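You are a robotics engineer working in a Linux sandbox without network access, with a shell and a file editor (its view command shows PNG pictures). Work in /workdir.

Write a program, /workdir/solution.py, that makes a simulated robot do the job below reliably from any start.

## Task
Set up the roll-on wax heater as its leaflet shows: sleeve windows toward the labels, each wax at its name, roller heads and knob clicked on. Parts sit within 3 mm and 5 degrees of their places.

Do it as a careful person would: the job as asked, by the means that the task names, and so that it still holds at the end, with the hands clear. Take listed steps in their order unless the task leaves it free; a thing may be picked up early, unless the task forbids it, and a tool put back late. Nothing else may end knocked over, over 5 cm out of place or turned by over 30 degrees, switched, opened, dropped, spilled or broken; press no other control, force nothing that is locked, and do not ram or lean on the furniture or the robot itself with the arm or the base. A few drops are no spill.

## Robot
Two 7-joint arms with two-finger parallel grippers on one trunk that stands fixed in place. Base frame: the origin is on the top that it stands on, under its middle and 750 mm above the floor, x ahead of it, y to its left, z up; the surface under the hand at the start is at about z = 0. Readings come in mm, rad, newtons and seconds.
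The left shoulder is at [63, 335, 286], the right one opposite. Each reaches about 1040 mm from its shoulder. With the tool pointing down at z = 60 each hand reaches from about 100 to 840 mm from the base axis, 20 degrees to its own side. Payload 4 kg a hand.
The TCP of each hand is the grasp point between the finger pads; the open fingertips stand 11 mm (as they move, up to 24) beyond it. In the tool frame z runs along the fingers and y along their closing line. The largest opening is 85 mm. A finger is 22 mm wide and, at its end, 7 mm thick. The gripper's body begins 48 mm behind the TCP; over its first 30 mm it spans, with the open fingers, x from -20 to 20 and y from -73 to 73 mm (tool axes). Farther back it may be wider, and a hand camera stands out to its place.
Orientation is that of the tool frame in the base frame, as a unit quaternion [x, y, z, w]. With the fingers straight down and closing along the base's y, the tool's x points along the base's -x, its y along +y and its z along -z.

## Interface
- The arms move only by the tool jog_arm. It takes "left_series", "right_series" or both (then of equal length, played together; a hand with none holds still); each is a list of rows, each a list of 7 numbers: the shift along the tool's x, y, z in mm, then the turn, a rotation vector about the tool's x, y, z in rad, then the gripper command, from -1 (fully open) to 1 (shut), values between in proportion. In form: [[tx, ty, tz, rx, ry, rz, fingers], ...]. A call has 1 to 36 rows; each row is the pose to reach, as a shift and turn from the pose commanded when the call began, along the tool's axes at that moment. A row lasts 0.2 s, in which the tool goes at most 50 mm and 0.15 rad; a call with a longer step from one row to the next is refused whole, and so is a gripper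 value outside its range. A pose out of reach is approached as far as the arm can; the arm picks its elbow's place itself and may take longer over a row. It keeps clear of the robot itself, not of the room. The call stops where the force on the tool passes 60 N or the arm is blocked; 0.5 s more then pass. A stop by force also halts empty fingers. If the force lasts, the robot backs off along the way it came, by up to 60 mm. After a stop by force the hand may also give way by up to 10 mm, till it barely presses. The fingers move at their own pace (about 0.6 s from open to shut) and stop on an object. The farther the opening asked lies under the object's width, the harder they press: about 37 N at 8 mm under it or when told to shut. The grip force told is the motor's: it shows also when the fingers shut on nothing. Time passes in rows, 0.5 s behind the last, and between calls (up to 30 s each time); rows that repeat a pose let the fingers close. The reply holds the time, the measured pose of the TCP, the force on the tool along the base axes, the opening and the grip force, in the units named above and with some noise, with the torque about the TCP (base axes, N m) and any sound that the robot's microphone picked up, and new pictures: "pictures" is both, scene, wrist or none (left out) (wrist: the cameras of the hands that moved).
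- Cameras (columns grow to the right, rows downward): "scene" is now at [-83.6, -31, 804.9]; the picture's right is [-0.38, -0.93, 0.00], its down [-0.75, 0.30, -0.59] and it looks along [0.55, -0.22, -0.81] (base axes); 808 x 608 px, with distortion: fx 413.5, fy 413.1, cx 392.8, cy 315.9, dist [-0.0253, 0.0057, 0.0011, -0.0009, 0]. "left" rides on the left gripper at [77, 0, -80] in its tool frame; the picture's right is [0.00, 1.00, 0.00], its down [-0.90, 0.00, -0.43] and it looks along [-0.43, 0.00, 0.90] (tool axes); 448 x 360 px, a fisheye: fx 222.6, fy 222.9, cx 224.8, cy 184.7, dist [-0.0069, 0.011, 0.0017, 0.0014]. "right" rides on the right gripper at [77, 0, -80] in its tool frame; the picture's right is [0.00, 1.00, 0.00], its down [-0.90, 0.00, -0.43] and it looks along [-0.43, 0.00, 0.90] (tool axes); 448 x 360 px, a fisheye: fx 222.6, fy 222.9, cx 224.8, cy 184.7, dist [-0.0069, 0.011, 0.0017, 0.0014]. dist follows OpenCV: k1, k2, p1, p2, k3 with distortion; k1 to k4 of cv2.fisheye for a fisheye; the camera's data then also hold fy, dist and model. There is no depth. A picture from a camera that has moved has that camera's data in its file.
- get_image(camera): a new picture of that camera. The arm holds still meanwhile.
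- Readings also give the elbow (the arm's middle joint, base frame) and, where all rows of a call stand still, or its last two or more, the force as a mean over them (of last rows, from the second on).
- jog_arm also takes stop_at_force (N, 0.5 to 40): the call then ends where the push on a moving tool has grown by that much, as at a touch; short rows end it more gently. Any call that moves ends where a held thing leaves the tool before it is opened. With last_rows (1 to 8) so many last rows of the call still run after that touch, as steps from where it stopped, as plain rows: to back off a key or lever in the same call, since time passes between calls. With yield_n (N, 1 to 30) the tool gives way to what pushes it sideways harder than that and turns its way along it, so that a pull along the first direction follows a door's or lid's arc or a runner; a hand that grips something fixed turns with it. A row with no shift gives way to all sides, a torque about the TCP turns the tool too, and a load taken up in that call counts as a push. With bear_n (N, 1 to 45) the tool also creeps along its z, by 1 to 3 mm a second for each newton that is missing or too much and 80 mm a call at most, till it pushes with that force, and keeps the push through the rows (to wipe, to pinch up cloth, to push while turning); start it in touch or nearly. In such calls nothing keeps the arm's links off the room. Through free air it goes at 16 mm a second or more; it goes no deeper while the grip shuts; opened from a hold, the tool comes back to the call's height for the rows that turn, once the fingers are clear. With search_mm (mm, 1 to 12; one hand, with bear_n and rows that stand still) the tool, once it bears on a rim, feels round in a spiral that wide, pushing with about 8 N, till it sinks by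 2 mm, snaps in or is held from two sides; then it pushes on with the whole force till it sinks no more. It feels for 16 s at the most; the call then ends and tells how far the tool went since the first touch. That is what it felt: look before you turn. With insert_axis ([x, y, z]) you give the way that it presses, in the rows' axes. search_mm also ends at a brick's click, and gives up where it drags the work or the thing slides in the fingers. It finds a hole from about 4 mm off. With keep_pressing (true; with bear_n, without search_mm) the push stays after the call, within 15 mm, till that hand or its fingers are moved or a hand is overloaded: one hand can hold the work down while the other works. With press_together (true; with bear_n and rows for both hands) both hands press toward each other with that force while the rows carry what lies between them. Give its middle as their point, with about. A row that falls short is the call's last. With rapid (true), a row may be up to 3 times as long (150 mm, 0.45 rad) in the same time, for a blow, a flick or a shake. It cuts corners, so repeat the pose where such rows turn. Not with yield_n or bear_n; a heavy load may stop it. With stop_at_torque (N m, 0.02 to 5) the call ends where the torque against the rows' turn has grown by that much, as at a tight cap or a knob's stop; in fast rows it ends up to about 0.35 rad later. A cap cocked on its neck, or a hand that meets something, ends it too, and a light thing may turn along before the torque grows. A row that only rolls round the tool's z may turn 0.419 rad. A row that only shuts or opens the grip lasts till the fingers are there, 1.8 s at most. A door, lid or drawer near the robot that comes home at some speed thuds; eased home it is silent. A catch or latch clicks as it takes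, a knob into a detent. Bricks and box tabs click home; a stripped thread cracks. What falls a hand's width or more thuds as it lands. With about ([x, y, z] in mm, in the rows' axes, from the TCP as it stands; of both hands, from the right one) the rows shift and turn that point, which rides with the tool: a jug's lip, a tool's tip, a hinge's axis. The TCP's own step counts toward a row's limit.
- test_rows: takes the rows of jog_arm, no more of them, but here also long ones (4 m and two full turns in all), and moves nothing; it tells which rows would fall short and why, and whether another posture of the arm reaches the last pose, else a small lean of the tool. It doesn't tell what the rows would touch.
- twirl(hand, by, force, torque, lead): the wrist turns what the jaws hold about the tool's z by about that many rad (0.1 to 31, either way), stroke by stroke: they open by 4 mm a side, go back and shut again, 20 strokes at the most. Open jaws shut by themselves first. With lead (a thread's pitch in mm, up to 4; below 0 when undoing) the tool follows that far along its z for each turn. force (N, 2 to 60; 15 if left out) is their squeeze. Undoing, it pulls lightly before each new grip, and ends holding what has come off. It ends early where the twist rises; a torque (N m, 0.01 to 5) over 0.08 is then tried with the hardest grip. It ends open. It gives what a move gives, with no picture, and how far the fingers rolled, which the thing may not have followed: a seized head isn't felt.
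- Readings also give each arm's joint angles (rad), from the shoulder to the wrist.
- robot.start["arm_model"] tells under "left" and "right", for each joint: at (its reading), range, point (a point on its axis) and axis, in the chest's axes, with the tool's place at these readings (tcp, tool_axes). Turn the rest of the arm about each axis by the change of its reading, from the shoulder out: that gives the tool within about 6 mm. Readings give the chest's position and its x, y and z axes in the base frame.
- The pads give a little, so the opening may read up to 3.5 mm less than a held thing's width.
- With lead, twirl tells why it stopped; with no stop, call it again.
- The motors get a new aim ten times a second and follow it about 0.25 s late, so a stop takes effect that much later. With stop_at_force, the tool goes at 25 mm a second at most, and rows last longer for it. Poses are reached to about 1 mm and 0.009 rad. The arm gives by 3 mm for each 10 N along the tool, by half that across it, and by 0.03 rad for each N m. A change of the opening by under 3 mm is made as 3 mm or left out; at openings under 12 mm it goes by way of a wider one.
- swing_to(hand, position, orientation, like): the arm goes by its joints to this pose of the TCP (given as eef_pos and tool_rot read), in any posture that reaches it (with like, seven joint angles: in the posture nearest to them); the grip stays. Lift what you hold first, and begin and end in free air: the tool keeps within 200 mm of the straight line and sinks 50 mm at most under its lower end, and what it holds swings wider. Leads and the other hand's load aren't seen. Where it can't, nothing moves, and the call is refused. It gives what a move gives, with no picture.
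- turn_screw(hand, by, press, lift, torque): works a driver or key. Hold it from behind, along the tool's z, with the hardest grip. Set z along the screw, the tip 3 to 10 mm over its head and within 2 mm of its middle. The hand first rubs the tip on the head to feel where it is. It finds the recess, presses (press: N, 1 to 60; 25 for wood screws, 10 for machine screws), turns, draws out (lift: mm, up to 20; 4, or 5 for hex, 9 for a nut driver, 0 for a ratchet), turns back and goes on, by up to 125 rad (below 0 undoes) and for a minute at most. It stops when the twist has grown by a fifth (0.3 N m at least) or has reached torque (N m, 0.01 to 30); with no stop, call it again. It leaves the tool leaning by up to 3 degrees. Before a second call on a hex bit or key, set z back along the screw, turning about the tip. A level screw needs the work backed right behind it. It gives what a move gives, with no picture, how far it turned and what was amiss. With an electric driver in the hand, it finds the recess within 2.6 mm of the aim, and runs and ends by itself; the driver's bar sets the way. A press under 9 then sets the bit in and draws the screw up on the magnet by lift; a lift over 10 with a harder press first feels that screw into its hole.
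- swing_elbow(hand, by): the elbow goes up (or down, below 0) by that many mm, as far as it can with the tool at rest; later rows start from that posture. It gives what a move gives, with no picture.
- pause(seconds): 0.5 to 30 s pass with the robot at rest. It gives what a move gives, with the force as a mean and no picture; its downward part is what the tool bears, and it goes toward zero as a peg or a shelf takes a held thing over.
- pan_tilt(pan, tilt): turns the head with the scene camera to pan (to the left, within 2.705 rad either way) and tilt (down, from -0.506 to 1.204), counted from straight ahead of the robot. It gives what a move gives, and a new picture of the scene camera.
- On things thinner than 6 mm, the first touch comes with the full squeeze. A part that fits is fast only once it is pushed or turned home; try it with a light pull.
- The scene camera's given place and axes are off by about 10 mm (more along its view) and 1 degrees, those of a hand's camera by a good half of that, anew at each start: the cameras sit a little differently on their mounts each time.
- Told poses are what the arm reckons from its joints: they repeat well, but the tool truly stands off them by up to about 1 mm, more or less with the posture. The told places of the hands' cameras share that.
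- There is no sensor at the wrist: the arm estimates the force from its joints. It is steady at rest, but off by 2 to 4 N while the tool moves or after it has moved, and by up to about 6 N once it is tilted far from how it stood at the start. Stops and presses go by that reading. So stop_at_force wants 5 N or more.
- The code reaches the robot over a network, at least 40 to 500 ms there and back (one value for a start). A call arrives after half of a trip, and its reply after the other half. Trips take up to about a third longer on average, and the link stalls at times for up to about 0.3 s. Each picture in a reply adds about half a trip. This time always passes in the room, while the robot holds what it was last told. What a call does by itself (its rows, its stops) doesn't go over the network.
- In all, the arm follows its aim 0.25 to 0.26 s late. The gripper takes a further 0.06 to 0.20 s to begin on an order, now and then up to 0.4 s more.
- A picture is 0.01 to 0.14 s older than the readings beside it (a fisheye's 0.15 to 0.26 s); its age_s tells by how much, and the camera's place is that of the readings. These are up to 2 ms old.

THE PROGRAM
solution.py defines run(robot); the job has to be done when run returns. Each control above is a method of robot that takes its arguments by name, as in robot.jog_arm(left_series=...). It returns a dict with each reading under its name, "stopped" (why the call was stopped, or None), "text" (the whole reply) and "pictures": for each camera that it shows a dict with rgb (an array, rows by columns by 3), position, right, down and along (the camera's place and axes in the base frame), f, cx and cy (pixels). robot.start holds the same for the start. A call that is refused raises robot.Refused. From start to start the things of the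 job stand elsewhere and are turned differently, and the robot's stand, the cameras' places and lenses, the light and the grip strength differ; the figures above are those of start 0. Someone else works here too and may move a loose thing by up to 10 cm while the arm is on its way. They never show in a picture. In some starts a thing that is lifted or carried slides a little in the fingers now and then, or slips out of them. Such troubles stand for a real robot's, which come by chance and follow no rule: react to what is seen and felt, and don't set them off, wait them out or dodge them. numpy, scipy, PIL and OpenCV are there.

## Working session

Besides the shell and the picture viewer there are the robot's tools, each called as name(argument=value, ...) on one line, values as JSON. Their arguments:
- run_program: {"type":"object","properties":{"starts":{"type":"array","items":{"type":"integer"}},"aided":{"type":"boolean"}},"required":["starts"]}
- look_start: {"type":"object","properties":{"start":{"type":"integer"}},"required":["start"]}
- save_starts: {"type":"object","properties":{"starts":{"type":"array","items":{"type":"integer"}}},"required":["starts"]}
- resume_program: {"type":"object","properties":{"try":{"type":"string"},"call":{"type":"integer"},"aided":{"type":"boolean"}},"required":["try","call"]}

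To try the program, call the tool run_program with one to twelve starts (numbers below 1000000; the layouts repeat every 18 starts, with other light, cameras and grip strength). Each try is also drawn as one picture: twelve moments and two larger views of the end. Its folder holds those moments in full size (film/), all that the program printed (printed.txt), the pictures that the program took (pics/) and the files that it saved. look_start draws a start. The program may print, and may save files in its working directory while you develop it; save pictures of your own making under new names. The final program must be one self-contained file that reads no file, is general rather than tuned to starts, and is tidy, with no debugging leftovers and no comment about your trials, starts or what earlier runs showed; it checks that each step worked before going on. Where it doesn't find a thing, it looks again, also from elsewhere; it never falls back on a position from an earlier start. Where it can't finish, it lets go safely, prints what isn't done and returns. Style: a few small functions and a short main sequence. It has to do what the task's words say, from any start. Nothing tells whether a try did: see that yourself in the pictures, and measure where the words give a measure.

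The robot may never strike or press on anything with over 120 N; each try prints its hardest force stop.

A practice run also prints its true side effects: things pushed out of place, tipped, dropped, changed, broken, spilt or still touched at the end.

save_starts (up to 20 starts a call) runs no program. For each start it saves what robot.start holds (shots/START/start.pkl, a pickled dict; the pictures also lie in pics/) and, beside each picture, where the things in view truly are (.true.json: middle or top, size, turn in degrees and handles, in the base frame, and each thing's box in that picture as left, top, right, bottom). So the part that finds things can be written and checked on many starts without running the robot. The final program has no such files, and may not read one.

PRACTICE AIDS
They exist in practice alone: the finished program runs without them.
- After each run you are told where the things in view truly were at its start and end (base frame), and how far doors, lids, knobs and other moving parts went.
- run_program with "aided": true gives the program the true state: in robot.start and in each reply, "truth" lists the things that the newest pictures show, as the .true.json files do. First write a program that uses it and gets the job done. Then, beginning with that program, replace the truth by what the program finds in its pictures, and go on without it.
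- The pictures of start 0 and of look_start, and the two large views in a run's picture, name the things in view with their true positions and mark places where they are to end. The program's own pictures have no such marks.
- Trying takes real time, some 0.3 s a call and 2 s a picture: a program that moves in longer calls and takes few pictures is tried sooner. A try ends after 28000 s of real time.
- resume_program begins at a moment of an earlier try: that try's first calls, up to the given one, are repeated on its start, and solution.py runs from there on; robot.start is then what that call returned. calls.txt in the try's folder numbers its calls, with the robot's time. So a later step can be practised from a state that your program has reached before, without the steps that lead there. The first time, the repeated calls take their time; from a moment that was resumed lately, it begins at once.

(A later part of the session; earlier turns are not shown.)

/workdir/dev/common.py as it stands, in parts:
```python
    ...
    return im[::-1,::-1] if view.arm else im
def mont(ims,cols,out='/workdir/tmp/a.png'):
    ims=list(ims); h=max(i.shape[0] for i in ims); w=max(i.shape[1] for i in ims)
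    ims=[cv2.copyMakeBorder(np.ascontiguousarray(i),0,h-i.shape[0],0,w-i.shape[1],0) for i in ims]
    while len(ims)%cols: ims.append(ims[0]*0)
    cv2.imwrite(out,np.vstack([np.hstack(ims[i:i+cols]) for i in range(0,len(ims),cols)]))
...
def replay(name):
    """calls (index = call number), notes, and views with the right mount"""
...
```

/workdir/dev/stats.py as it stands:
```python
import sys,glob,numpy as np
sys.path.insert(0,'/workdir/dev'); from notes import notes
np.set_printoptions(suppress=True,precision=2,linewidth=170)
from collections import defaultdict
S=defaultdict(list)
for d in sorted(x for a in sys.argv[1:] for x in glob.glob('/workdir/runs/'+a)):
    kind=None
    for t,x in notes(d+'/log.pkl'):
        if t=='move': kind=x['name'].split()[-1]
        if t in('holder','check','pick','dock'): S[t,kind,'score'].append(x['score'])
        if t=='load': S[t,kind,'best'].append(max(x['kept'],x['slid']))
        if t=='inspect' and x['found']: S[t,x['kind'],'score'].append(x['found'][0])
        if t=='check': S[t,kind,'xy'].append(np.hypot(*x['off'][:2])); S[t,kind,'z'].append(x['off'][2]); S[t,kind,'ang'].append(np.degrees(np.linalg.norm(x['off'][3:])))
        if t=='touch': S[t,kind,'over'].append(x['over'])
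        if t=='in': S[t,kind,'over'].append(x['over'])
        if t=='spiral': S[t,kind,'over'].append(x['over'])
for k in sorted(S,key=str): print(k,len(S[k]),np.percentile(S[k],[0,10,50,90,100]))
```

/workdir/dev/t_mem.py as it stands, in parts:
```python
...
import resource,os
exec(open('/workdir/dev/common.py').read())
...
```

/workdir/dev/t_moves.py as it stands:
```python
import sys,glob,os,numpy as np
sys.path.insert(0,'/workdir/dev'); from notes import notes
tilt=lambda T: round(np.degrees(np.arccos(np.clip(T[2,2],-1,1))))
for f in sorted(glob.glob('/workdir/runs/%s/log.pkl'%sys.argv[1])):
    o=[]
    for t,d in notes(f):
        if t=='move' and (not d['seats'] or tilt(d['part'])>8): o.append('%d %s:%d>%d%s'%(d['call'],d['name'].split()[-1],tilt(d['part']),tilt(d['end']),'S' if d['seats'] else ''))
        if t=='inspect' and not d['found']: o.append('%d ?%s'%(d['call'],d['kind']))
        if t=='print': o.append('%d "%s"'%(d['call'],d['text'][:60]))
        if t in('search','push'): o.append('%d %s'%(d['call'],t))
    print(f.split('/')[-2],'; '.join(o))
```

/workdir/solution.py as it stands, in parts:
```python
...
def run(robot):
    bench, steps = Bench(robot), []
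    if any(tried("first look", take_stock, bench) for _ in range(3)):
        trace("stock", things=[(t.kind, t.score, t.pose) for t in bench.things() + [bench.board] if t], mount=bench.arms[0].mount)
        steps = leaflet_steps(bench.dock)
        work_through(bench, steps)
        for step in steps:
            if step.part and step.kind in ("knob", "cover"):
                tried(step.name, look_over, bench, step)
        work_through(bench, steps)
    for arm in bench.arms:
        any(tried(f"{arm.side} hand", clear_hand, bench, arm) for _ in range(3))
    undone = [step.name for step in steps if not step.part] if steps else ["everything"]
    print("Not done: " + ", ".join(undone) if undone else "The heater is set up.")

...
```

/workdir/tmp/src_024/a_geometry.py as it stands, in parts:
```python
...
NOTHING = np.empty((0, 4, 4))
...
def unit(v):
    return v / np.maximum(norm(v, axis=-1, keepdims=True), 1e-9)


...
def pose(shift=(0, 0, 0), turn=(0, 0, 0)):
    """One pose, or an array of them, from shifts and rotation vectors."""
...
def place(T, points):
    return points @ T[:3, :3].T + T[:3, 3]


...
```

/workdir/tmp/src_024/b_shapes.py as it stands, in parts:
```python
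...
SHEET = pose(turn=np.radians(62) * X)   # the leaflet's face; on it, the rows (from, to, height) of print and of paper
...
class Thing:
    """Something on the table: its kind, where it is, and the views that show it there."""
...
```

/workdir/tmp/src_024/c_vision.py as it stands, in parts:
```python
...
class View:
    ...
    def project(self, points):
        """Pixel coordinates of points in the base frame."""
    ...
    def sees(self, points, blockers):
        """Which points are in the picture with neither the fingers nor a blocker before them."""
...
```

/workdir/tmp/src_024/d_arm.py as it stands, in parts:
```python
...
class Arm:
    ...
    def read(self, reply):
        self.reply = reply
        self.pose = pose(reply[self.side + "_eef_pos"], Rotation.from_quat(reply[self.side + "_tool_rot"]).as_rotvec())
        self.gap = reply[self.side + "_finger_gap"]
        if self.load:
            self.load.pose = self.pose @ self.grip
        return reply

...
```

run_program(starts=[82,83,85,86,87,89,91,92,97,98], aided=true)

```text
start 82: the program ran to its end; ended at 1463 s after 566 calls; force stops 0; side effects: none; picture: runs/024_start82/film.png
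truly, at the start (base frame, mm): heater dock middle [496.0, 281.0, 32.0], turned -135.0 degrees; heating sleeve middle [591.0, 566.0, 52.0], turned -70.0 degrees; honey roll-on cartridge middle [276.0, 63.0, 63.0], turned 1.0 degrees; roller cover middle [550.0, 501.0, 20.0], turned 12.0 degrees; heating sleeve middle [697.0, 541.0, 52.0], turned -135.0 degrees; rose roll-on cartridge middle [81.0, 165.0, 25.0], turned 145.0 degrees; roller cover middle [619.0, 470.0, 20.0], turned -135.0 degrees; heating sleeve middle [838.0, 370.0, 44.0], turned -85.0 degrees; aloe roll-on cartridge middle [210.0, -55.0, 13.0], turned 166.0 degrees; roller cover middle [668.0, 421.0, 20.0], turned -135.0 degrees; roller head middle [349.0, 267.0, 23.0], turned -134.0 degrees; roller head middle [308.0, 159.0, 23.0], turned -135.0 degrees; roller head middle [366.0, 50.0, 20.0], turned 146.0 degrees; heat knob middle [453.0, 422.0, 18.0], turned 104.0 degrees; wax heater leaflet middle [645.0, 151.0, 133.0], turned -138.0 degrees; client towel middle [143.0, -137.0, 29.0], its own corners [[43.0, -102.0, 3.0], [175.0, -136.0, 3.0], [273.0, -212.0, 3.0], [53.0, -80.0, 29.0]], 19% lying open
truly, at the end (base frame, mm): heater dock middle [498.0, 282.0, 32.0], turned -135.0 degrees; heating sleeve middle [578.0, 350.0, 68.0], turned -135.0 degrees; honey roll-on cartridge middle [578.0, 350.0, 89.0], turned 45.0 degrees; roller cover middle [578.0, 350.0, 160.0], turned 45.0 degrees; heating sleeve middle [517.0, 290.0, 68.0], turned -135.0 degrees; rose roll-on cartridge middle [517.0, 290.0, 89.0], turned -134.0 degrees; roller cover middle [458.0, 231.0, 160.0], turned -135.0 degrees; heating sleeve middle [458.0, 230.0, 68.0], turned -135.0 degrees; aloe roll-on cartridge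 middle [458.0, 231.0, 89.0], turned -134.0 degrees; roller cover middle [517.0, 290.0, 160.0], turned -135.0 degrees; roller head middle [517.0, 290.0, 150.0], turned 45.0 degrees; roller head middle [458.0, 231.0, 150.0], turned 45.0 degrees; roller head middle [578.0, 350.0, 151.0], turned -135.0 degrees; heat knob middle [410.0, 188.0, 54.0], turned -152.0 degrees; gel polish bottle middle [552.0, -358.0, 171.0], turned 139.0 degrees; gel polish bottle middle [599.0, -405.0, 171.0], turned 131.0 degrees
aloe sleeve: the sleeve slipped out of the fingers
aloe sleeve: the sleeve slipped out of the fingers
honey roller head: the head is not where it was
The heater is set up.

start 83: the program ran to its end; ended at 1326 s after 514 calls; force stops 0; side effects: none; picture: runs/024_start83/film.png
truly, at the start (base frame, mm): heater dock middle [390.0, -246.0, 32.0], turned -45.0 degrees; heating sleeve middle [79.0, -98.0, 52.0], turned -45.0 degrees; honey roll-on cartridge middle [682.0, -468.0, 63.0], turned 65.0 degrees; roller cover middle [175.0, -216.0, 20.0], turned 46.0 degrees; heating sleeve middle [131.0, -46.0, 52.0], turned -45.0 degrees; rose roll-on cartridge middle [432.0, -552.0, 55.0], turned 100.0 degrees; roller cover middle [199.0, -262.0, 19.0], turned 52.0 degrees; heating sleeve middle [288.0, 53.0, 44.0], turned 40.0 degrees; aloe roll-on cartridge middle [591.0, -455.0, 63.0], turned 92.0 degrees; roller cover middle [300.0, -52.0, 16.0], turned 137.0 degrees; roller head middle [378.0, -424.0, 23.0], turned 66.0 degrees; roller head middle [513.0, -435.0, 23.0], turned -45.0 degrees; roller head middle [562.0, -385.0, 23.0], turned -45.0 degrees; heat knob middle [139.0, -182.0, 18.0], turned -128.0 degrees; wax heater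 leaflet middle [534.0, -103.0, 133.0], turned -45.0 degrees; wax board middle [361.0, -276.0, 4.0], turned -45.0 degrees
truly, at the end (base frame, mm): heater dock middle [391.0, -245.0, 32.0], turned -45.0 degrees; heating sleeve middle [444.0, -286.0, 68.0], turned -45.0 degrees; honey roll-on cartridge middle [323.0, -165.0, 89.0], turned -45.0 degrees; roller cover middle [383.0, -226.0, 160.0], turned 135.0 degrees; heating sleeve middle [382.0, -226.0, 68.0], turned -45.0 degrees; rose roll-on cartridge middle [383.0, -226.0, 89.0], turned 136.0 degrees; roller cover middle [323.0, -165.0, 160.0], turned -45.0 degrees; heating sleeve middle [323.0, -165.0, 68.0], turned -45.0 degrees; aloe roll-on cartridge middle [445.0, -286.0, 89.0], turned 135.0 degrees; roller cover middle [445.0, -285.0, 160.0], turned 135.0 degrees; roller head middle [383.0, -226.0, 150.0], turned 135.0 degrees; roller head middle [445.0, -286.0, 151.0], turned -45.0 degrees; roller head middle [323.0, -165.0, 150.0], turned 135.0 degrees; heat knob middle [485.0, -333.0, 54.0], turned -135.0 degrees
The heater is set up.

start 85: the program ran to its end; ended at 1217 s after 473 calls; force stops 0; side effects: none; picture: runs/024_start85/film.png
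truly, at the start (base frame, mm): heater dock middle [467.0, -262.0, 32.0], turned -46.0 degrees; heating sleeve middle [162.0, -128.0, 52.0], turned -73.0 degrees; honey roll-on cartridge middle [830.0, -451.0, 13.0], turned 120.0 degrees; roller cover middle [230.0, -185.0, 20.0], turned -46.0 degrees; heating sleeve middle [229.0, -68.0, 52.0], turned 102.0 degrees; rose roll-on cartridge middle [475.0, -585.0, 55.0], turned -52.0 degrees; roller cover middle [424.0, -392.0, 20.0], turned -41.0 degrees; heating sleeve middle [395.0, 99.0, 44.0], turned 105.0 degrees; aloe roll-on cartridge middle [653.0, -488.0, 63.0], turned 4.0 degrees; roller cover middle [318.0, -107.0, 20.0], turned -36.0 degrees; roller head middle [535.0, -502.0, 23.0], turned -46.0 degrees; roller head middle [586.0, -453.0, 23.0], turned -46.0 degrees; roller head middle [636.0, -404.0, 23.0], turned -46.0 degrees; heat knob middle [379.0, -317.0, 18.0], turned -94.0 degrees; wax heater leaflet middle [614.0, -139.0, 133.0], turned -48.0 degrees; wax board middle [436.0, -291.0, 4.0], turned -46.0 degrees
truly, at the end (base frame, mm): heater dock middle [467.0, -262.0, 32.0], turned -46.0 degrees; heating sleeve middle [518.0, -303.0, 68.0], turned -46.0 degrees; honey roll-on cartridge middle [399.0, -181.0, 89.0], turned 134.0 degrees; roller cover middle [518.0, -303.0, 160.0], turned -45.0 degrees; heating sleeve middle [458.0, -242.0, 68.0], turned -46.0 degrees; rose roll-on cartridge middle [458.0, -242.0, 89.0], turned -46.0 degrees; roller cover middle [398.0, -181.0, 160.0], turned -46.0 degrees; heating sleeve middle [399.0, -181.0, 68.0], turned -46.0 degrees; aloe roll-on cartridge middle [518.0, -303.0, 89.0], turned -46.0 degrees; roller cover middle [458.0, -241.0, 160.0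], turned 134.0 degrees; roller head middle [399.0, -181.0, 151.0], turned -46.0 degrees; roller head middle [518.0, -303.0, 151.0], turned -46.0 degrees; roller head middle [458.0, -242.0, 150.0], turned -46.0 degrees; heat knob middle [559.0, -351.0, 54.0], turned -143.0 degrees
The heater is set up.

start 86: the program ran to its end; ended at 1275 s after 505 calls; force stops 0; side effects: none; picture: runs/024_start86/film.png
truly, at the start (base frame, mm): heater dock middle [496.0, 282.0, 32.0], turned -135.0 degrees; heating sleeve middle [644.0, 593.0, 52.0], turned -135.0 degrees; honey roll-on cartridge middle [247.0, 10.0, 63.0], turned -65.0 degrees; roller cover middle [621.0, 478.0, 20.0], turned 39.0 degrees; heating sleeve middle [696.0, 541.0, 52.0], turned -135.0 degrees; rose roll-on cartridge middle [157.0, 197.0, 55.0], turned -146.0 degrees; roller cover middle [405.0, 401.0, 19.0], turned 6.0 degrees; heating sleeve middle [880.0, 376.0, 44.0], turned -69.0 degrees; aloe roll-on cartridge middle [187.0, -29.0, 17.0], turned -19.0 degrees; roller cover middle [668.0, 421.0, 20.0], turned -135.0 degrees; roller head middle [356.0, 289.0, 23.0], turned -39.0 degrees; roller head middle [295.0, 140.0, 23.0], turned -40.0 degrees; roller head middle [367.0, 86.0, 23.0], turned 176.0 degrees; heat knob middle [491.0, 463.0, 18.0], turned 149.0 degrees; client towel middle [143.0, -137.0, 29.0], its own corners [[43.0, -102.0, 3.0], [175.0, -136.0, 3.0], [273.0, -212.0, 3.0], [53.0, -80.0, 29.0]], 19% lying open; wax heater leaflet middle [670.0, 170.0, 133.0], turned -142.0 degrees
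truly, at the end (base frame, mm): heater dock middle [497.0, 281.0, 32.0], turned -135.0 degrees; heating sleeve middle [577.0, 350.0, 68.0], turned -134.0 degrees; honey roll-on cartridge middle [577.0, 350.0, 89.0], turned 45.0 degrees; roller cover middle [518.0, 290.0, 160.0], turned 45.0 degrees; heating sleeve middle [518.0, 290.0, 68.0], turned -135.0 degrees; rose roll-on cartridge middle [519.0, 290.0, 89.0], turned -135.0 degrees; roller cover middle [458.0, 230.0, 160.0], turned 45.0 degrees; heating sleeve middle [458.0, 230.0, 68.0], turned -135.0 degrees; aloe roll-on cartridge middle [458.0, 230.0, 89.0], turned 45.0 degrees; roller cover middle [578.0, 350.0, 160.0], turned -135.0 degrees; roller head middle [458.0, 230.0, 150.0], turned -135.0 degrees; roller head middle [519.0, 290.0, 151.0], turned 45.0 degrees; roller head middle [577.0, 350.0, 151.0], turned -135.0 degrees; heat knob middle [410.0, 188.0, 54.0], turned 113.0 degrees; gel polish bottle middle [552.0, -358.0, 171.0], turned 139.0 degrees; gel polish bottle middle [599.0, -405.0, 171.0], turned 131.0 degrees
The heater is set up.

start 87: the program ran to its end; ended at 1169 s after 469 calls; force stops 0; side effects: none; picture: runs/024_start87/film.png
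truly, at the start (base frame, mm): heater dock middle [461.0, -246.0, 32.0], turned -45.0 degrees; heating sleeve middle [136.0, -154.0, 49.0], turned 54.0 degrees; honey roll-on cartridge middle [436.0, -384.0, 63.0], turned 76.0 degrees; roller cover middle [354.0, -357.0, 18.0], turned -152.0 degrees; heating sleeve middle [173.0, -38.0, 52.0], turned -164.0 degrees; rose roll-on cartridge middle [476.0, -590.0, 55.0], turned -114.0 degrees; roller cover middle [229.0, -157.0, 20.0], turned -73.0 degrees; heating sleeve middle [296.0, 52.0, 47.0], turned 106.0 degrees; aloe roll-on cartridge middle [716.0, -526.0, 63.0], turned -18.0 degrees; roller cover middle [353.0, -73.0, 20.0], turned -155.0 degrees; roller head middle [534.0, -484.0, 23.0], turned -45.0 degrees; roller head middle [571.0, -428.0, 23.0], turned 30.0 degrees; roller head middle [689.0, -409.0, 23.0], turned 48.0 degrees; heat knob middle [251.0, -248.0, 15.0], turned -166.0 degrees; wax heater leaflet middle [604.0, -103.0, 133.0], turned -45.0 degrees; wax board middle [431.0, -276.0, 4.0], turned -45.0 degrees
truly, at the end (base frame, mm): heater dock middle [462.0, -246.0, 32.0], turned -45.0 degrees; heating sleeve middle [514.0, -286.0, 68.0], turned -45.0 degrees; honey roll-on cartridge middle [393.0, -166.0, 89.0], turned -45.0 degrees; roller cover middle [393.0, -166.0, 160.0], turned -45.0 degrees; heating sleeve middle [454.0, -225.0, 68.0], turned -45.0 degrees; rose roll-on cartridge middle [454.0, -225.0, 89.0], turned -45.0 degrees; roller cover middle [454.0, -225.0, 160.0], turned -45.0 degrees; heating sleeve middle [393.0, -166.0, 68.0], turned -45.0 degrees; aloe roll-on cartridge middle [514.0, -287.0, 89.0], turned -45.0 degrees; roller cover middle [515.0, -287.0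, 160.0], turned 135.0 degrees; roller head middle [454.0, -225.0, 150.0], turned -45.0 degrees; roller head middle [393.0, -166.0, 150.0], turned -45.0 degrees; roller head middle [514.0, -287.0, 150.0], turned -45.0 degrees; heat knob middle [555.0, -334.0, 54.0], turned 62.0 degrees
The heater is set up.

start 89: the program ran to its end; ended at 1228 s after 440 calls; force stops 0; side effects: none; picture: runs/024_start89/film.png
truly, at the start (base frame, mm): heater dock middle [496.0, -281.0, 32.0], turned -45.0 degrees; heating sleeve middle [249.0, -144.0, 52.0], turned 135.0 degrees; honey roll-on cartridge middle [738.0, -456.0, 63.0], turned 140.0 degrees; roller cover middle [272.0, -75.0, 20.0], turned 63.0 degrees; heating sleeve middle [190.0, -21.0, 49.0], turned 122.0 degrees; rose roll-on cartridge middle [459.0, -677.0, 55.0], turned 93.0 degrees; roller cover middle [371.0, -336.0, 20.0], turned -148.0 degrees; heating sleeve middle [437.0, 91.0, 44.0], turned -118.0 degrees; aloe roll-on cartridge middle [729.0, -534.0, 63.0], turned -148.0 degrees; roller cover middle [357.0, -110.0, 20.0], turned -45.0 degrees; roller head middle [530.0, -489.0, 23.0], turned -142.0 degrees; roller head middle [619.0, -470.0, 23.0], turned -45.0 degrees; roller head middle [668.0, -421.0, 23.0], turned -45.0 degrees; heat knob middle [336.0, -265.0, 18.0], turned -45.0 degrees; wax heater leaflet middle [679.0, -185.0, 133.0], turned -43.0 degrees; wax board middle [467.0, -311.0, 4.0], turned -45.0 degrees
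truly, at the end (base frame, mm): heater dock middle [497.0, -282.0, 32.0], turned -45.0 degrees; heating sleeve middle [549.0, -322.0, 68.0], turned -45.0 degrees; honey roll-on cartridge middle [429.0, -203.0, 89.0], turned 135.0 degrees; roller cover middle [489.0, -262.0, 160.0], turned -45.0 degrees; heating sleeve middle [489.0, -262.0, 68.0], turned -45.0 degrees; rose roll-on cartridge middle [489.0, -262.0, 89.0], turned 134.0 degrees; roller cover middle [549.0, -322.0, 160.0], turned 135.0 degrees; heating sleeve middle [429.0, -202.0, 68.0], turned -45.0 degrees; aloe roll-on cartridge middle [549.0, -322.0, 89.0], turned -45.0 degrees; roller cover middle [430.0, -203.0, 160.0], turned 134.0 degrees; roller head middle [429.0, -203.0, 151.0], turned 135.0 degrees; roller head middle [549.0, -322.0, 150.0], turned -45.0 degrees; roller head middle [489.0, -262.0, 150.0], turned -45.0 degrees; heat knob middle [591.0, -370.0, 54.0], turned 143.0 degrees
The heater is set up.

start 91: the program ran to its end; ended at 1150 s after 467 calls; force stops 0; side effects: none; picture: runs/024_start91/film.png
truly, at the start (base frame, mm): heater dock middle [428.0, -216.0, 32.0], turned -46.0 degrees; heating sleeve middle [55.0, -162.0, 44.0], turned -24.0 degrees; honey roll-on cartridge middle [687.0, -400.0, 63.0], turned 122.0 degrees; roller cover middle [190.0, -140.0, 20.0], turned -46.0 degrees; heating sleeve middle [199.0, -47.0, 52.0], turned 54.0 degrees; rose roll-on cartridge middle [611.0, -529.0, 63.0], turned -78.0 degrees; roller cover middle [263.0, -100.0, 20.0], turned -129.0 degrees; heating sleeve middle [219.0, 61.0, 52.0], turned -168.0 degrees; aloe roll-on cartridge middle [352.0, -427.0, 17.0], turned 159.0 degrees;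 roller cover middle [290.0, -42.0, 20.0], turned -46.0 degrees; roller head middle [473.0, -403.0, 23.0], turned -43.0 degrees; roller head middle [548.0, -406.0, 23.0], turned -46.0 degrees; roller head middle [598.0, -357.0, 23.0], turned -46.0 degrees; heat knob middle [312.0, -275.0, 18.0], turned -15.0 degrees; wax heater leaflet middle [514.0, -26.0, 133.0], turned -49.0 degrees; wax board middle [398.0, -245.0, 4.0], turned -46.0 degrees
truly, at the end (base frame, mm): heater dock middle [428.0, -216.0, 32.0], turned -46.0 degrees; heating sleeve middle [480.0, -257.0, 68.0], turned -46.0 degrees; honey roll-on cartridge middle [360.0, -135.0, 89.0], turned -46.0 degrees; roller cover middle [419.0, -196.0, 160.0], turned -46.0 degrees; heating sleeve middle [419.0, -196.0, 68.0], turned -46.0 degrees; rose roll-on cartridge middle [419.0, -196.0, 89.0], turned -46.0 degrees; roller cover middle [480.0, -256.0, 160.0], turned 134.0 degrees; heating sleeve middle [360.0, -135.0, 68.0], turned -46.0 degrees; aloe roll-on cartridge middle [480.0, -256.0, 89.0], turned -46.0 degrees; roller cover middle [361.0, -135.0, 160.0], turned -46.0 degrees; roller head middle [480.0, -256.0, 151.0], turned -46.0 degrees; roller head middle [419.0, -196.0, 151.0], turned -46.0 degrees; roller head middle [360.0, -135.0, 151.0], turned 134.0 degrees; heat knob middle [520.0, -305.0, 54.0], turned -141.0 degrees
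aloe cartridge: the aloe slipped out of the fingers
The heater is set up.

start 92: the program ran to its end; ended at 1251 s after 479 calls; force stops 0; side effects: none; picture: runs/024_start92/film.png
truly, at the start (base frame, mm): heater dock middle [426.0, -211.0, 32.0], turned -45.0 degrees; heating sleeve middle [80.0, -192.0, 44.0], turned -32.0 degrees; honey roll-on cartridge middle [715.0, -426.0, 63.0], turned 90.0 degrees; roller cover middle [205.0, -170.0, 20.0], turned 78.0 degrees; heating sleeve middle [202.0, -49.0, 52.0], turned 175.0 degrees; rose roll-on cartridge middle [476.0, -638.0, 55.0], turned 65.0 degrees; roller cover middle [346.0, -279.0, 20.0], turned 9.0 degrees; heating sleeve middle [218.0, 42.0, 52.0], turned -45.0 degrees; aloe roll-on cartridge middle [648.0, -480.0, 63.0], turned 104.0 degrees; roller cover middle [295.0, -52.0, 20.0], turned -132.0 degrees; roller head middle [499.0, -449.0, 23.0], turned -45.0 degrees; roller head middle [568.0, -416.0, 23.0], turned 68.0 degrees; roller head middle [630.0, -366.0, 23.0], turned -37.0 degrees; heat knob middle [266.0, -226.0, 18.0], turned -127.0 degrees; wax heater leaflet middle [574.0, -89.0, 133.0], turned -45.0 degrees; wax board middle [396.0, -240.0, 4.0], turned -45.0 degrees
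truly, at the end (base frame, mm): heater dock middle [426.0, -210.0, 32.0], turned -45.0 degrees; heating sleeve middle [477.0, -251.0, 68.0], turned -45.0 degrees; honey roll-on cartridge middle [357.0, -130.0, 89.0], turned -45.0 degrees; roller cover middle [358.0, -130.0, 160.0], turned 135.0 degrees; heating sleeve middle [417.0, -191.0, 68.0], turned -45.0 degrees; rose roll-on cartridge middle [417.0, -191.0, 89.0], turned 135.0 degrees; roller cover middle [477.0, -250.0, 160.0], turned 134.0 degrees; heating sleeve middle [358.0, -130.0, 68.0], turned -45.0 degrees; aloe roll-on cartridge middle [477.0, -250.0, 89.0], turned 135.0 degrees; roller cover middle [417.0, -191.0, 160.0], turned 135.0 degrees; roller head middle [417.0, -191.0, 150.0], turned -45.0 degrees; roller head middle [357.0, -130.0, 150.0], turned -45.0 degrees; roller head middle [477.0, -250.0, 150.0], turned -45.0 degrees; heat knob middle [520.0, -298.0, 54.0], turned 112.0 degrees
rose cover: the cover is not where it was
The heater is set up.

start 97: the program ran to its end; ended at 1901 s after 702 calls; force stops 0; side effects: none; picture: runs/024_start97/film.png
truly, at the start (base frame, mm): heater dock middle [355.0, -281.0, 32.0], turned -45.0 degrees; heating sleeve middle [54.0, -157.0, 52.0], turned -15.0 degrees; honey roll-on cartridge middle [603.0, -453.0, 63.0], turned 149.0 degrees; roller cover middle [117.0, -209.0, 20.0], turned -45.0 degrees; heating sleeve middle [85.0, -89.0, 52.0], turned 122.0 degrees; rose roll-on cartridge middle [379.0, -668.0, 55.0], turned -105.0 degrees; roller cover middle [166.0, -159.0, 20.0], turned -45.0 degrees; heating sleeve middle [180.0, 30.0, 47.0], turned -10.0 degrees; aloe roll-on cartridge middle [592.0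, -673.0, 13.0], turned 10.0 degrees; roller cover middle [216.0, -110.0, 20.0], turned -45.0 degrees; roller head middle [368.0, -511.0, 20.0], turned 142.0 degrees; roller head middle [477.0, -470.0, 23.0], turned -45.0 degrees; roller head middle [527.0, -421.0, 23.0], turned -45.0 degrees; heat knob middle [158.0, -255.0, 18.0], turned 0.0 degrees; wax heater leaflet middle [505.0, -156.0, 133.0], turned -51.0 degrees; wax board middle [325.0, -311.0, 4.0], turned -45.0 degrees
truly, at the end (base frame, mm): heater dock middle [356.0, -281.0, 32.0], turned -45.0 degrees; heating sleeve middle [408.0, -322.0, 68.0], turned -45.0 degrees; honey roll-on cartridge middle [287.0, -201.0, 89.0], turned -45.0 degrees; roller cover middle [408.0, -322.0, 160.0], turned 135.0 degrees; heating sleeve middle [347.0, -261.0, 68.0], turned -45.0 degrees; rose roll-on cartridge middle [347.0, -261.0, 89.0], turned -45.0 degrees; roller cover middle [348.0, -261.0, 160.0], turned -45.0 degrees; heating sleeve middle [287.0, -201.0, 68.0], turned -45.0 degrees; aloe roll-on cartridge middle [408.0, -322.0, 89.0], turned 135.0 degrees; roller cover middle [288.0, -201.0, 160.0], turned 135.0 degrees; roller head middle [408.0, -322.0, 150.0], turned 135.0 degrees; roller head middle [287.0, -201.0, 150.0], turned 135.0 degrees; roller head middle [347.0, -261.0, 151.0], turned -45.0 degrees; heat knob middle [449.0, -369.0, 54.0], turned -95.0 degrees
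aloe cartridge: the aloe slipped out of the fingers
aloe cartridge: the aloe slipped out of the fingers
aloe roller head: the head slipped out of the fingers
rose cover: the cover is not where it was
The heater is set up.

start 98: the program ran to its end; ended at 1659 s after 588 calls; force stops 0; side effects: none; picture: runs/024_start98/film.png
truly, at the start (base frame, mm): heater dock middle [355.0, -281.0, 32.0], turned -45.0 degrees; heating sleeve middle [-5.0, -229.0, 44.0], turned 10.0 degrees; honey roll-on cartridge middle [684.0, -587.0, 25.0], turned -62.0 degrees; roller cover middle [249.0, -337.0, 20.0], turned 18.0 degrees; heating sleeve middle [58.0, -103.0, 52.0], turned 72.0 degrees; rose roll-on cartridge middle [401.0, -638.0, 25.0], turned -149.0 degrees; roller cover middle [173.0, -124.0, 20.0], turned 90.0 degrees; heating sleeve middle [105.0, 22.0, 51.0], turned 77.0 degrees; aloe roll-on cartridge middle [281.0, -504.0, 13.0], turned 106.0 degrees; roller cover middle [260.0, -107.0, 20.0], turned -135.0 degrees; roller head middle [428.0, -520.0, 23.0], turned -45.0 degrees; roller head middle [477.0, -470.0, 23.0], turned -45.0 degrees; roller head middle [527.0, -421.0, 23.0], turned -45.0 degrees; heat knob middle [183.0, -298.0, 18.0], turned -111.0 degrees; wax heater leaflet middle [502.0, -149.0, 133.0], turned -44.0 degrees; wax board middle [325.0, -311.0, 4.0], turned -45.0 degrees
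truly, at the end (base frame, mm): heater dock middle [355.0, -281.0, 32.0], turned -45.0 degrees; heating sleeve middle [407.0, -322.0, 68.0], turned -45.0 degrees; honey roll-on cartridge middle [288.0, -201.0, 89.0], turned -44.0 degrees; roller cover middle [407.0, -321.0, 160.0], turned -45.0 degrees; heating sleeve middle [287.0, -201.0, 68.0], turned -45.0 degrees; rose roll-on cartridge middle [348.0, -261.0, 89.0], turned -45.0 degrees; roller cover middle [288.0, -201.0, 160.0], turned -45.0 degrees; heating sleeve middle [347.0, -261.0, 68.0], turned -45.0 degrees; aloe roll-on cartridge middle [407.0, -322.0, 89.0], turned -45.0 degrees; roller cover middle [348.0, -261.0, 160.0], turned 135.0 degrees; roller head middle [288.0, -201.0, 151.0], turned 135.0 degrees; roller head middle [406.0, -321.0, 151.0], turned -45.0 degrees; roller head middle [348.0, -261.0, 151.0], turned -45.0 degrees; heat knob middle [449.0, -369.0, 54.0], turned -155.0 degrees
The heater is set up.
```

```bash
cd /workdir; cat > tmp/t.py <<'EOF'
exec(open('/workdir/dev/common.py').read())
calls,N,V,arms=replay('024_start89')
st=[d for t,d in N if t=='stock'][0]; L=[T for k,s,T in st['things'] if k=='leaflet'][0]
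u,v=np.meshgrid(np.linspace(-215,215,860),np.linspace(305,0,610)); P=place(L@SHEET,np.c_[u.ravel(),v.ravel(),0*u.ravel()])
best=sorted((w for w in V.values() if w.arm),key=lambda w:-w.sees(P[::997],NOTHING).mean()**4/norm(w.pose[:3,3]-P.mean(0))*abs(unit(w.pose[:3,3]-P.mean(0))@(L@SHEET)[:3,2]))[0]
ims=[cv2.remap(best.picture['rgb'][...,::-1],np.float32(best.project(P).reshape(610,860,2)),None,cv2.INTER_CUBIC)]
d=[d for t,d in N if t=='inspect' and d['kind']=='knob'][0]; th=Thing('knob',d['found'][1]); cs=[]
ck=[d for t,d in N if t=='check'][0]; D=[T for k,s,T in st['things'] if k=='dock'][0]
for w,p in [(V[i],th.middle) for i in sorted(V) if i<=d['call']][-2:]+[(V[i],place(D,np.array([128,4,45.]))) for i in sorted(V) if i<=ck['call']][-2:]:
    x,y=w.project(p[None])[0].astype(int); cs.append(cv2.resize(w.picture['rgb'][y-38:y+38,x-38:x+38,::-1][::-1,::-1],(305,305),interpolation=cv2.INTER_CUBIC))
cv2.imwrite('tmp/a.png',np.hstack([ims[0],np.vstack([np.hstack(cs[:2]),np.hstack(cs[2:])])]))
EOF
python3 tmp/t.py
```

```text
(no output)
```

View /workdir/tmp/a.png

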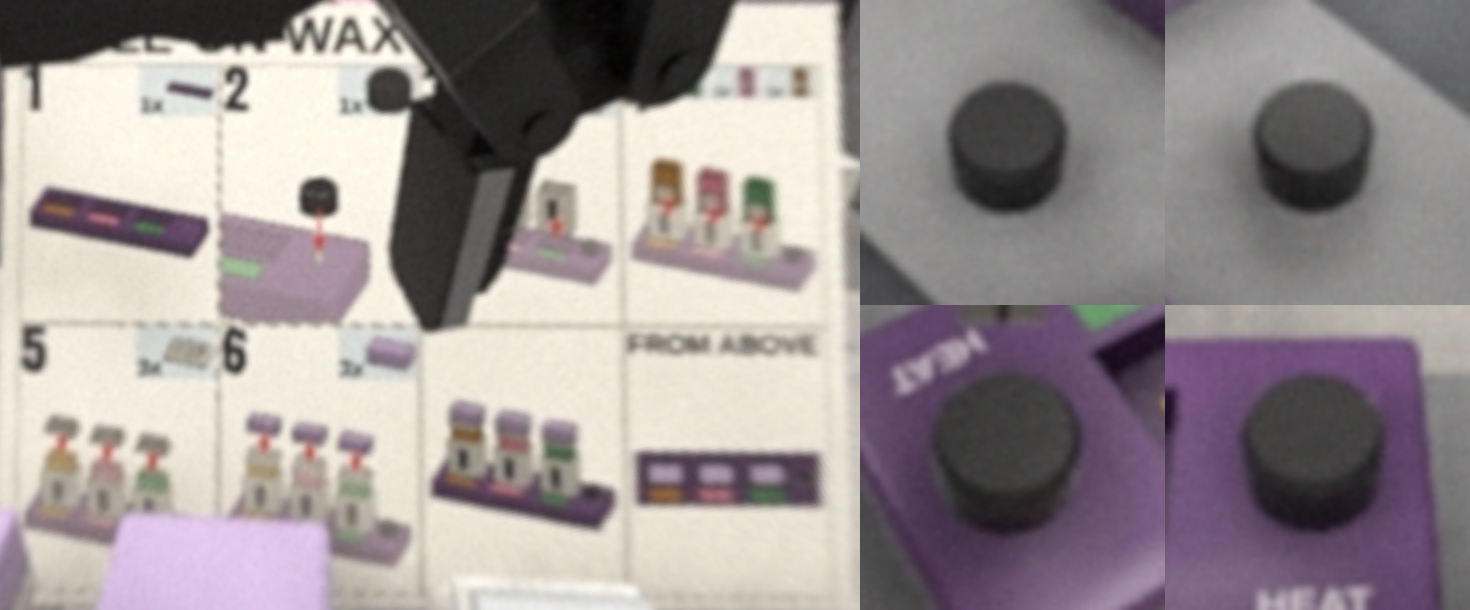

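View /workdir/runs/024_start97/film.png

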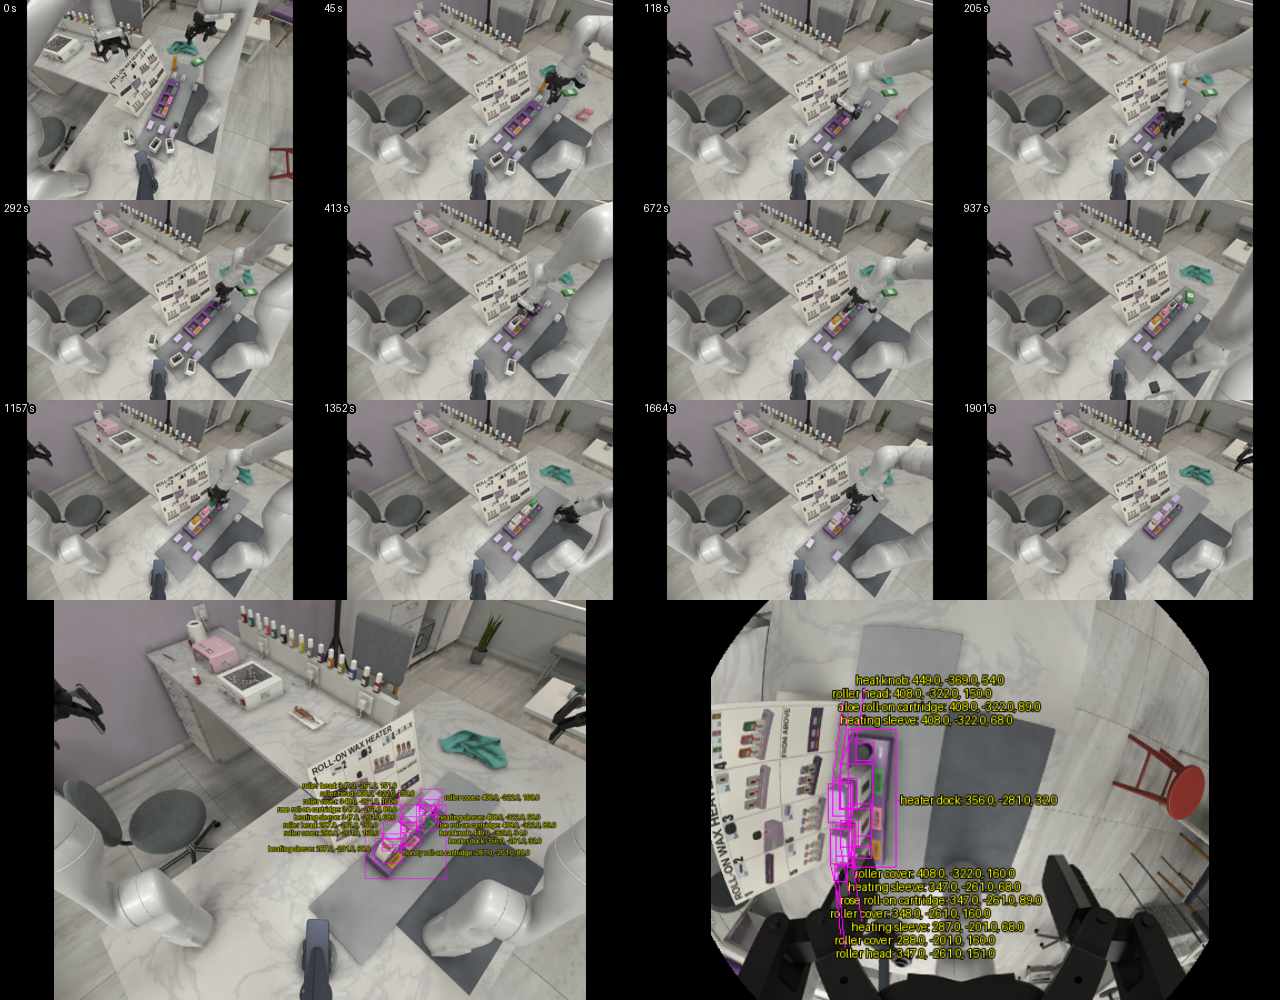

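```bash
cd /workdir && python3 dev/t_moves.py '024*' | sed 's/ "The heater is set up."//' | cut -c1-520; python3 dev/stats.py '024*' 2>&1 | tail -25 | cut -c1-200; python3 -m pyflakes solution.py 2>&1 | head; awk 'length>120' src/*.py | wc -l; awk 'length>130' src/*.py | wc -l
```

```text
024_start82 138 sleeve:0>1; 145 "aloe sleeve: the sleeve slipped out of the fingers"; 157 sleeve:0>1; 168 "aloe sleeve: the sleeve slipped out of the fingers"; 237 cartridge:90>89; 255 cartridge:90>1; 304 cartridge:90>1; 355 head:11>0S; 357 "honey roller head: the head is not where it was"; 435 ?head; 444 ?head; 566
024_start83 359 cover:14>0; 406 cover:0>0; 453 cover:15>0; 514
024_start85 159 cartridge:90>90; 184 cartridge:90>0; 473
024_start86 142 sleeve:0>0; 262 cartridge:95>90; 280 cartridge:90>0; 300 ?aloe; 471 cover:13>0S; 505
024_start87 48 knob:23>0; 98 sleeve:14>0S; 155 sleeve:9>0; 378 cover:11>0S; 469
024_start89 117 sleeve:9>0S; 440
024_start91 221 cartridge:95>1; 228 "aloe cartridge: the aloe slipped out of the fingers"; 243 cartridge:95>1; 467
024_start92 137 sleeve:0>1; 335 ?head; 399 "rose cover: the cover is not where it was"; 479
024_start97 49 knob:0>1; 100 sleeve:13>0S; 247 cartridge:90>89; 268 cartridge:90>1; 276 "aloe cartridge: the aloe slipped out of the fingers"; 292 cartridge:94>89; 313 cartridge:90>1; 321 "aloe cartridge: the aloe slipped out of the fingers"; 357 cartridge:90>91; 378 cartridge:90>1; 487 head:17>0S; 494 "aloe roller head: the head slipped out of the fingers"; 509 head:120>29; 603 "rose cover: the cover is not where it was"; 647 cover:0>1; 702
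024_start98 51 knob:0>1; 127 sleeve:14>0S; 153 sleeve:0>1; 203 cartridge:90>89; 222 cartridge:90>1; 267 cartridge:90>1; 315 cartridge:90>89; 333 cartridge:90>1; 418 ?head; 534 cover:0>1; 588
('inspect', 'aloe', 'score') 23 [0.74 0.75 0.8  0.83 0.84]
('inspect', 'cover', 'score') 37 [0.62 0.64 0.71 0.77 0.81]
('inspect', 'head', 'score') 33 [0.62 0.65 0.7  0.75 0.78]
('inspect', 'honey', 'score') 14 [0.68 0.73 0.79 0.84 0.88]
('inspect', 'knob', 'score') 13 [0.65 0.73 0.79 0.81 0.87]
('inspect', 'rose', 'score') 13 [0.71 0.72 0.75 0.81 0.83]
('inspect', 'sleeve', 'score') 36 [0.6  0.69 0.75 0.79 0.83]
('load', 'cartridge', 'best') 107 [0.5  0.56 0.66 0.76 0.83]
('load', 'cover', 'best') 104 [0.46 0.52 0.6  0.66 0.69]
('load', 'head', 'best') 91 [0.55 0.61 0.65 0.69 0.72]
('load', 'knob', 'best') 33 [0.49 0.51 0.61 0.69 0.73]
('load', 'sleeve', 'best') 98 [0.46 0.67 0.73 0.76 0.8 ]
('pick', 'cartridge', 'score') 50 [0.61 0.67 0.73 0.81 0.85]
('pick', 'cover', 'score') 37 [0.03 0.54 0.63 0.76 0.78]
('pick', 'head', 'score') 33 [0.01 0.63 0.7  0.72 0.76]
('pick', 'knob', 'score') 13 [0.55 0.59 0.72 0.76 0.79]
('pick', 'sleeve', 'score') 36 [0.5  0.65 0.76 0.83 0.86]
('spiral', 'cartridge', 'over') 18 [-1.89 -0.71 -0.03  0.26  6.32]
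('spiral', 'cover', 'over') 3 [8.8  8.83 8.93 9.74 9.95]
('spiral', 'sleeve', 'over') 16 [-0.31 -0.25  0.06  0.62 18.21]
('touch', 'cartridge', 'over') 30 [-0.97 -0.46 77.42 77.87 78.15]
('touch', 'cover', 'over') 33 [-1.29 -0.79 -0.    0.75 10.15]
('touch', 'head', 'over') 30 [5.84 6.02 6.65 7.76 8.66]
('touch', 'knob', 'over') 10 [1.1  1.33 1.63 2.32 2.7 ]
('touch', 'sleeve', 'over') 31 [-0.03  0.23 18.55 20.11 20.46]
python3.13: No module named pyflakes
36
5
```

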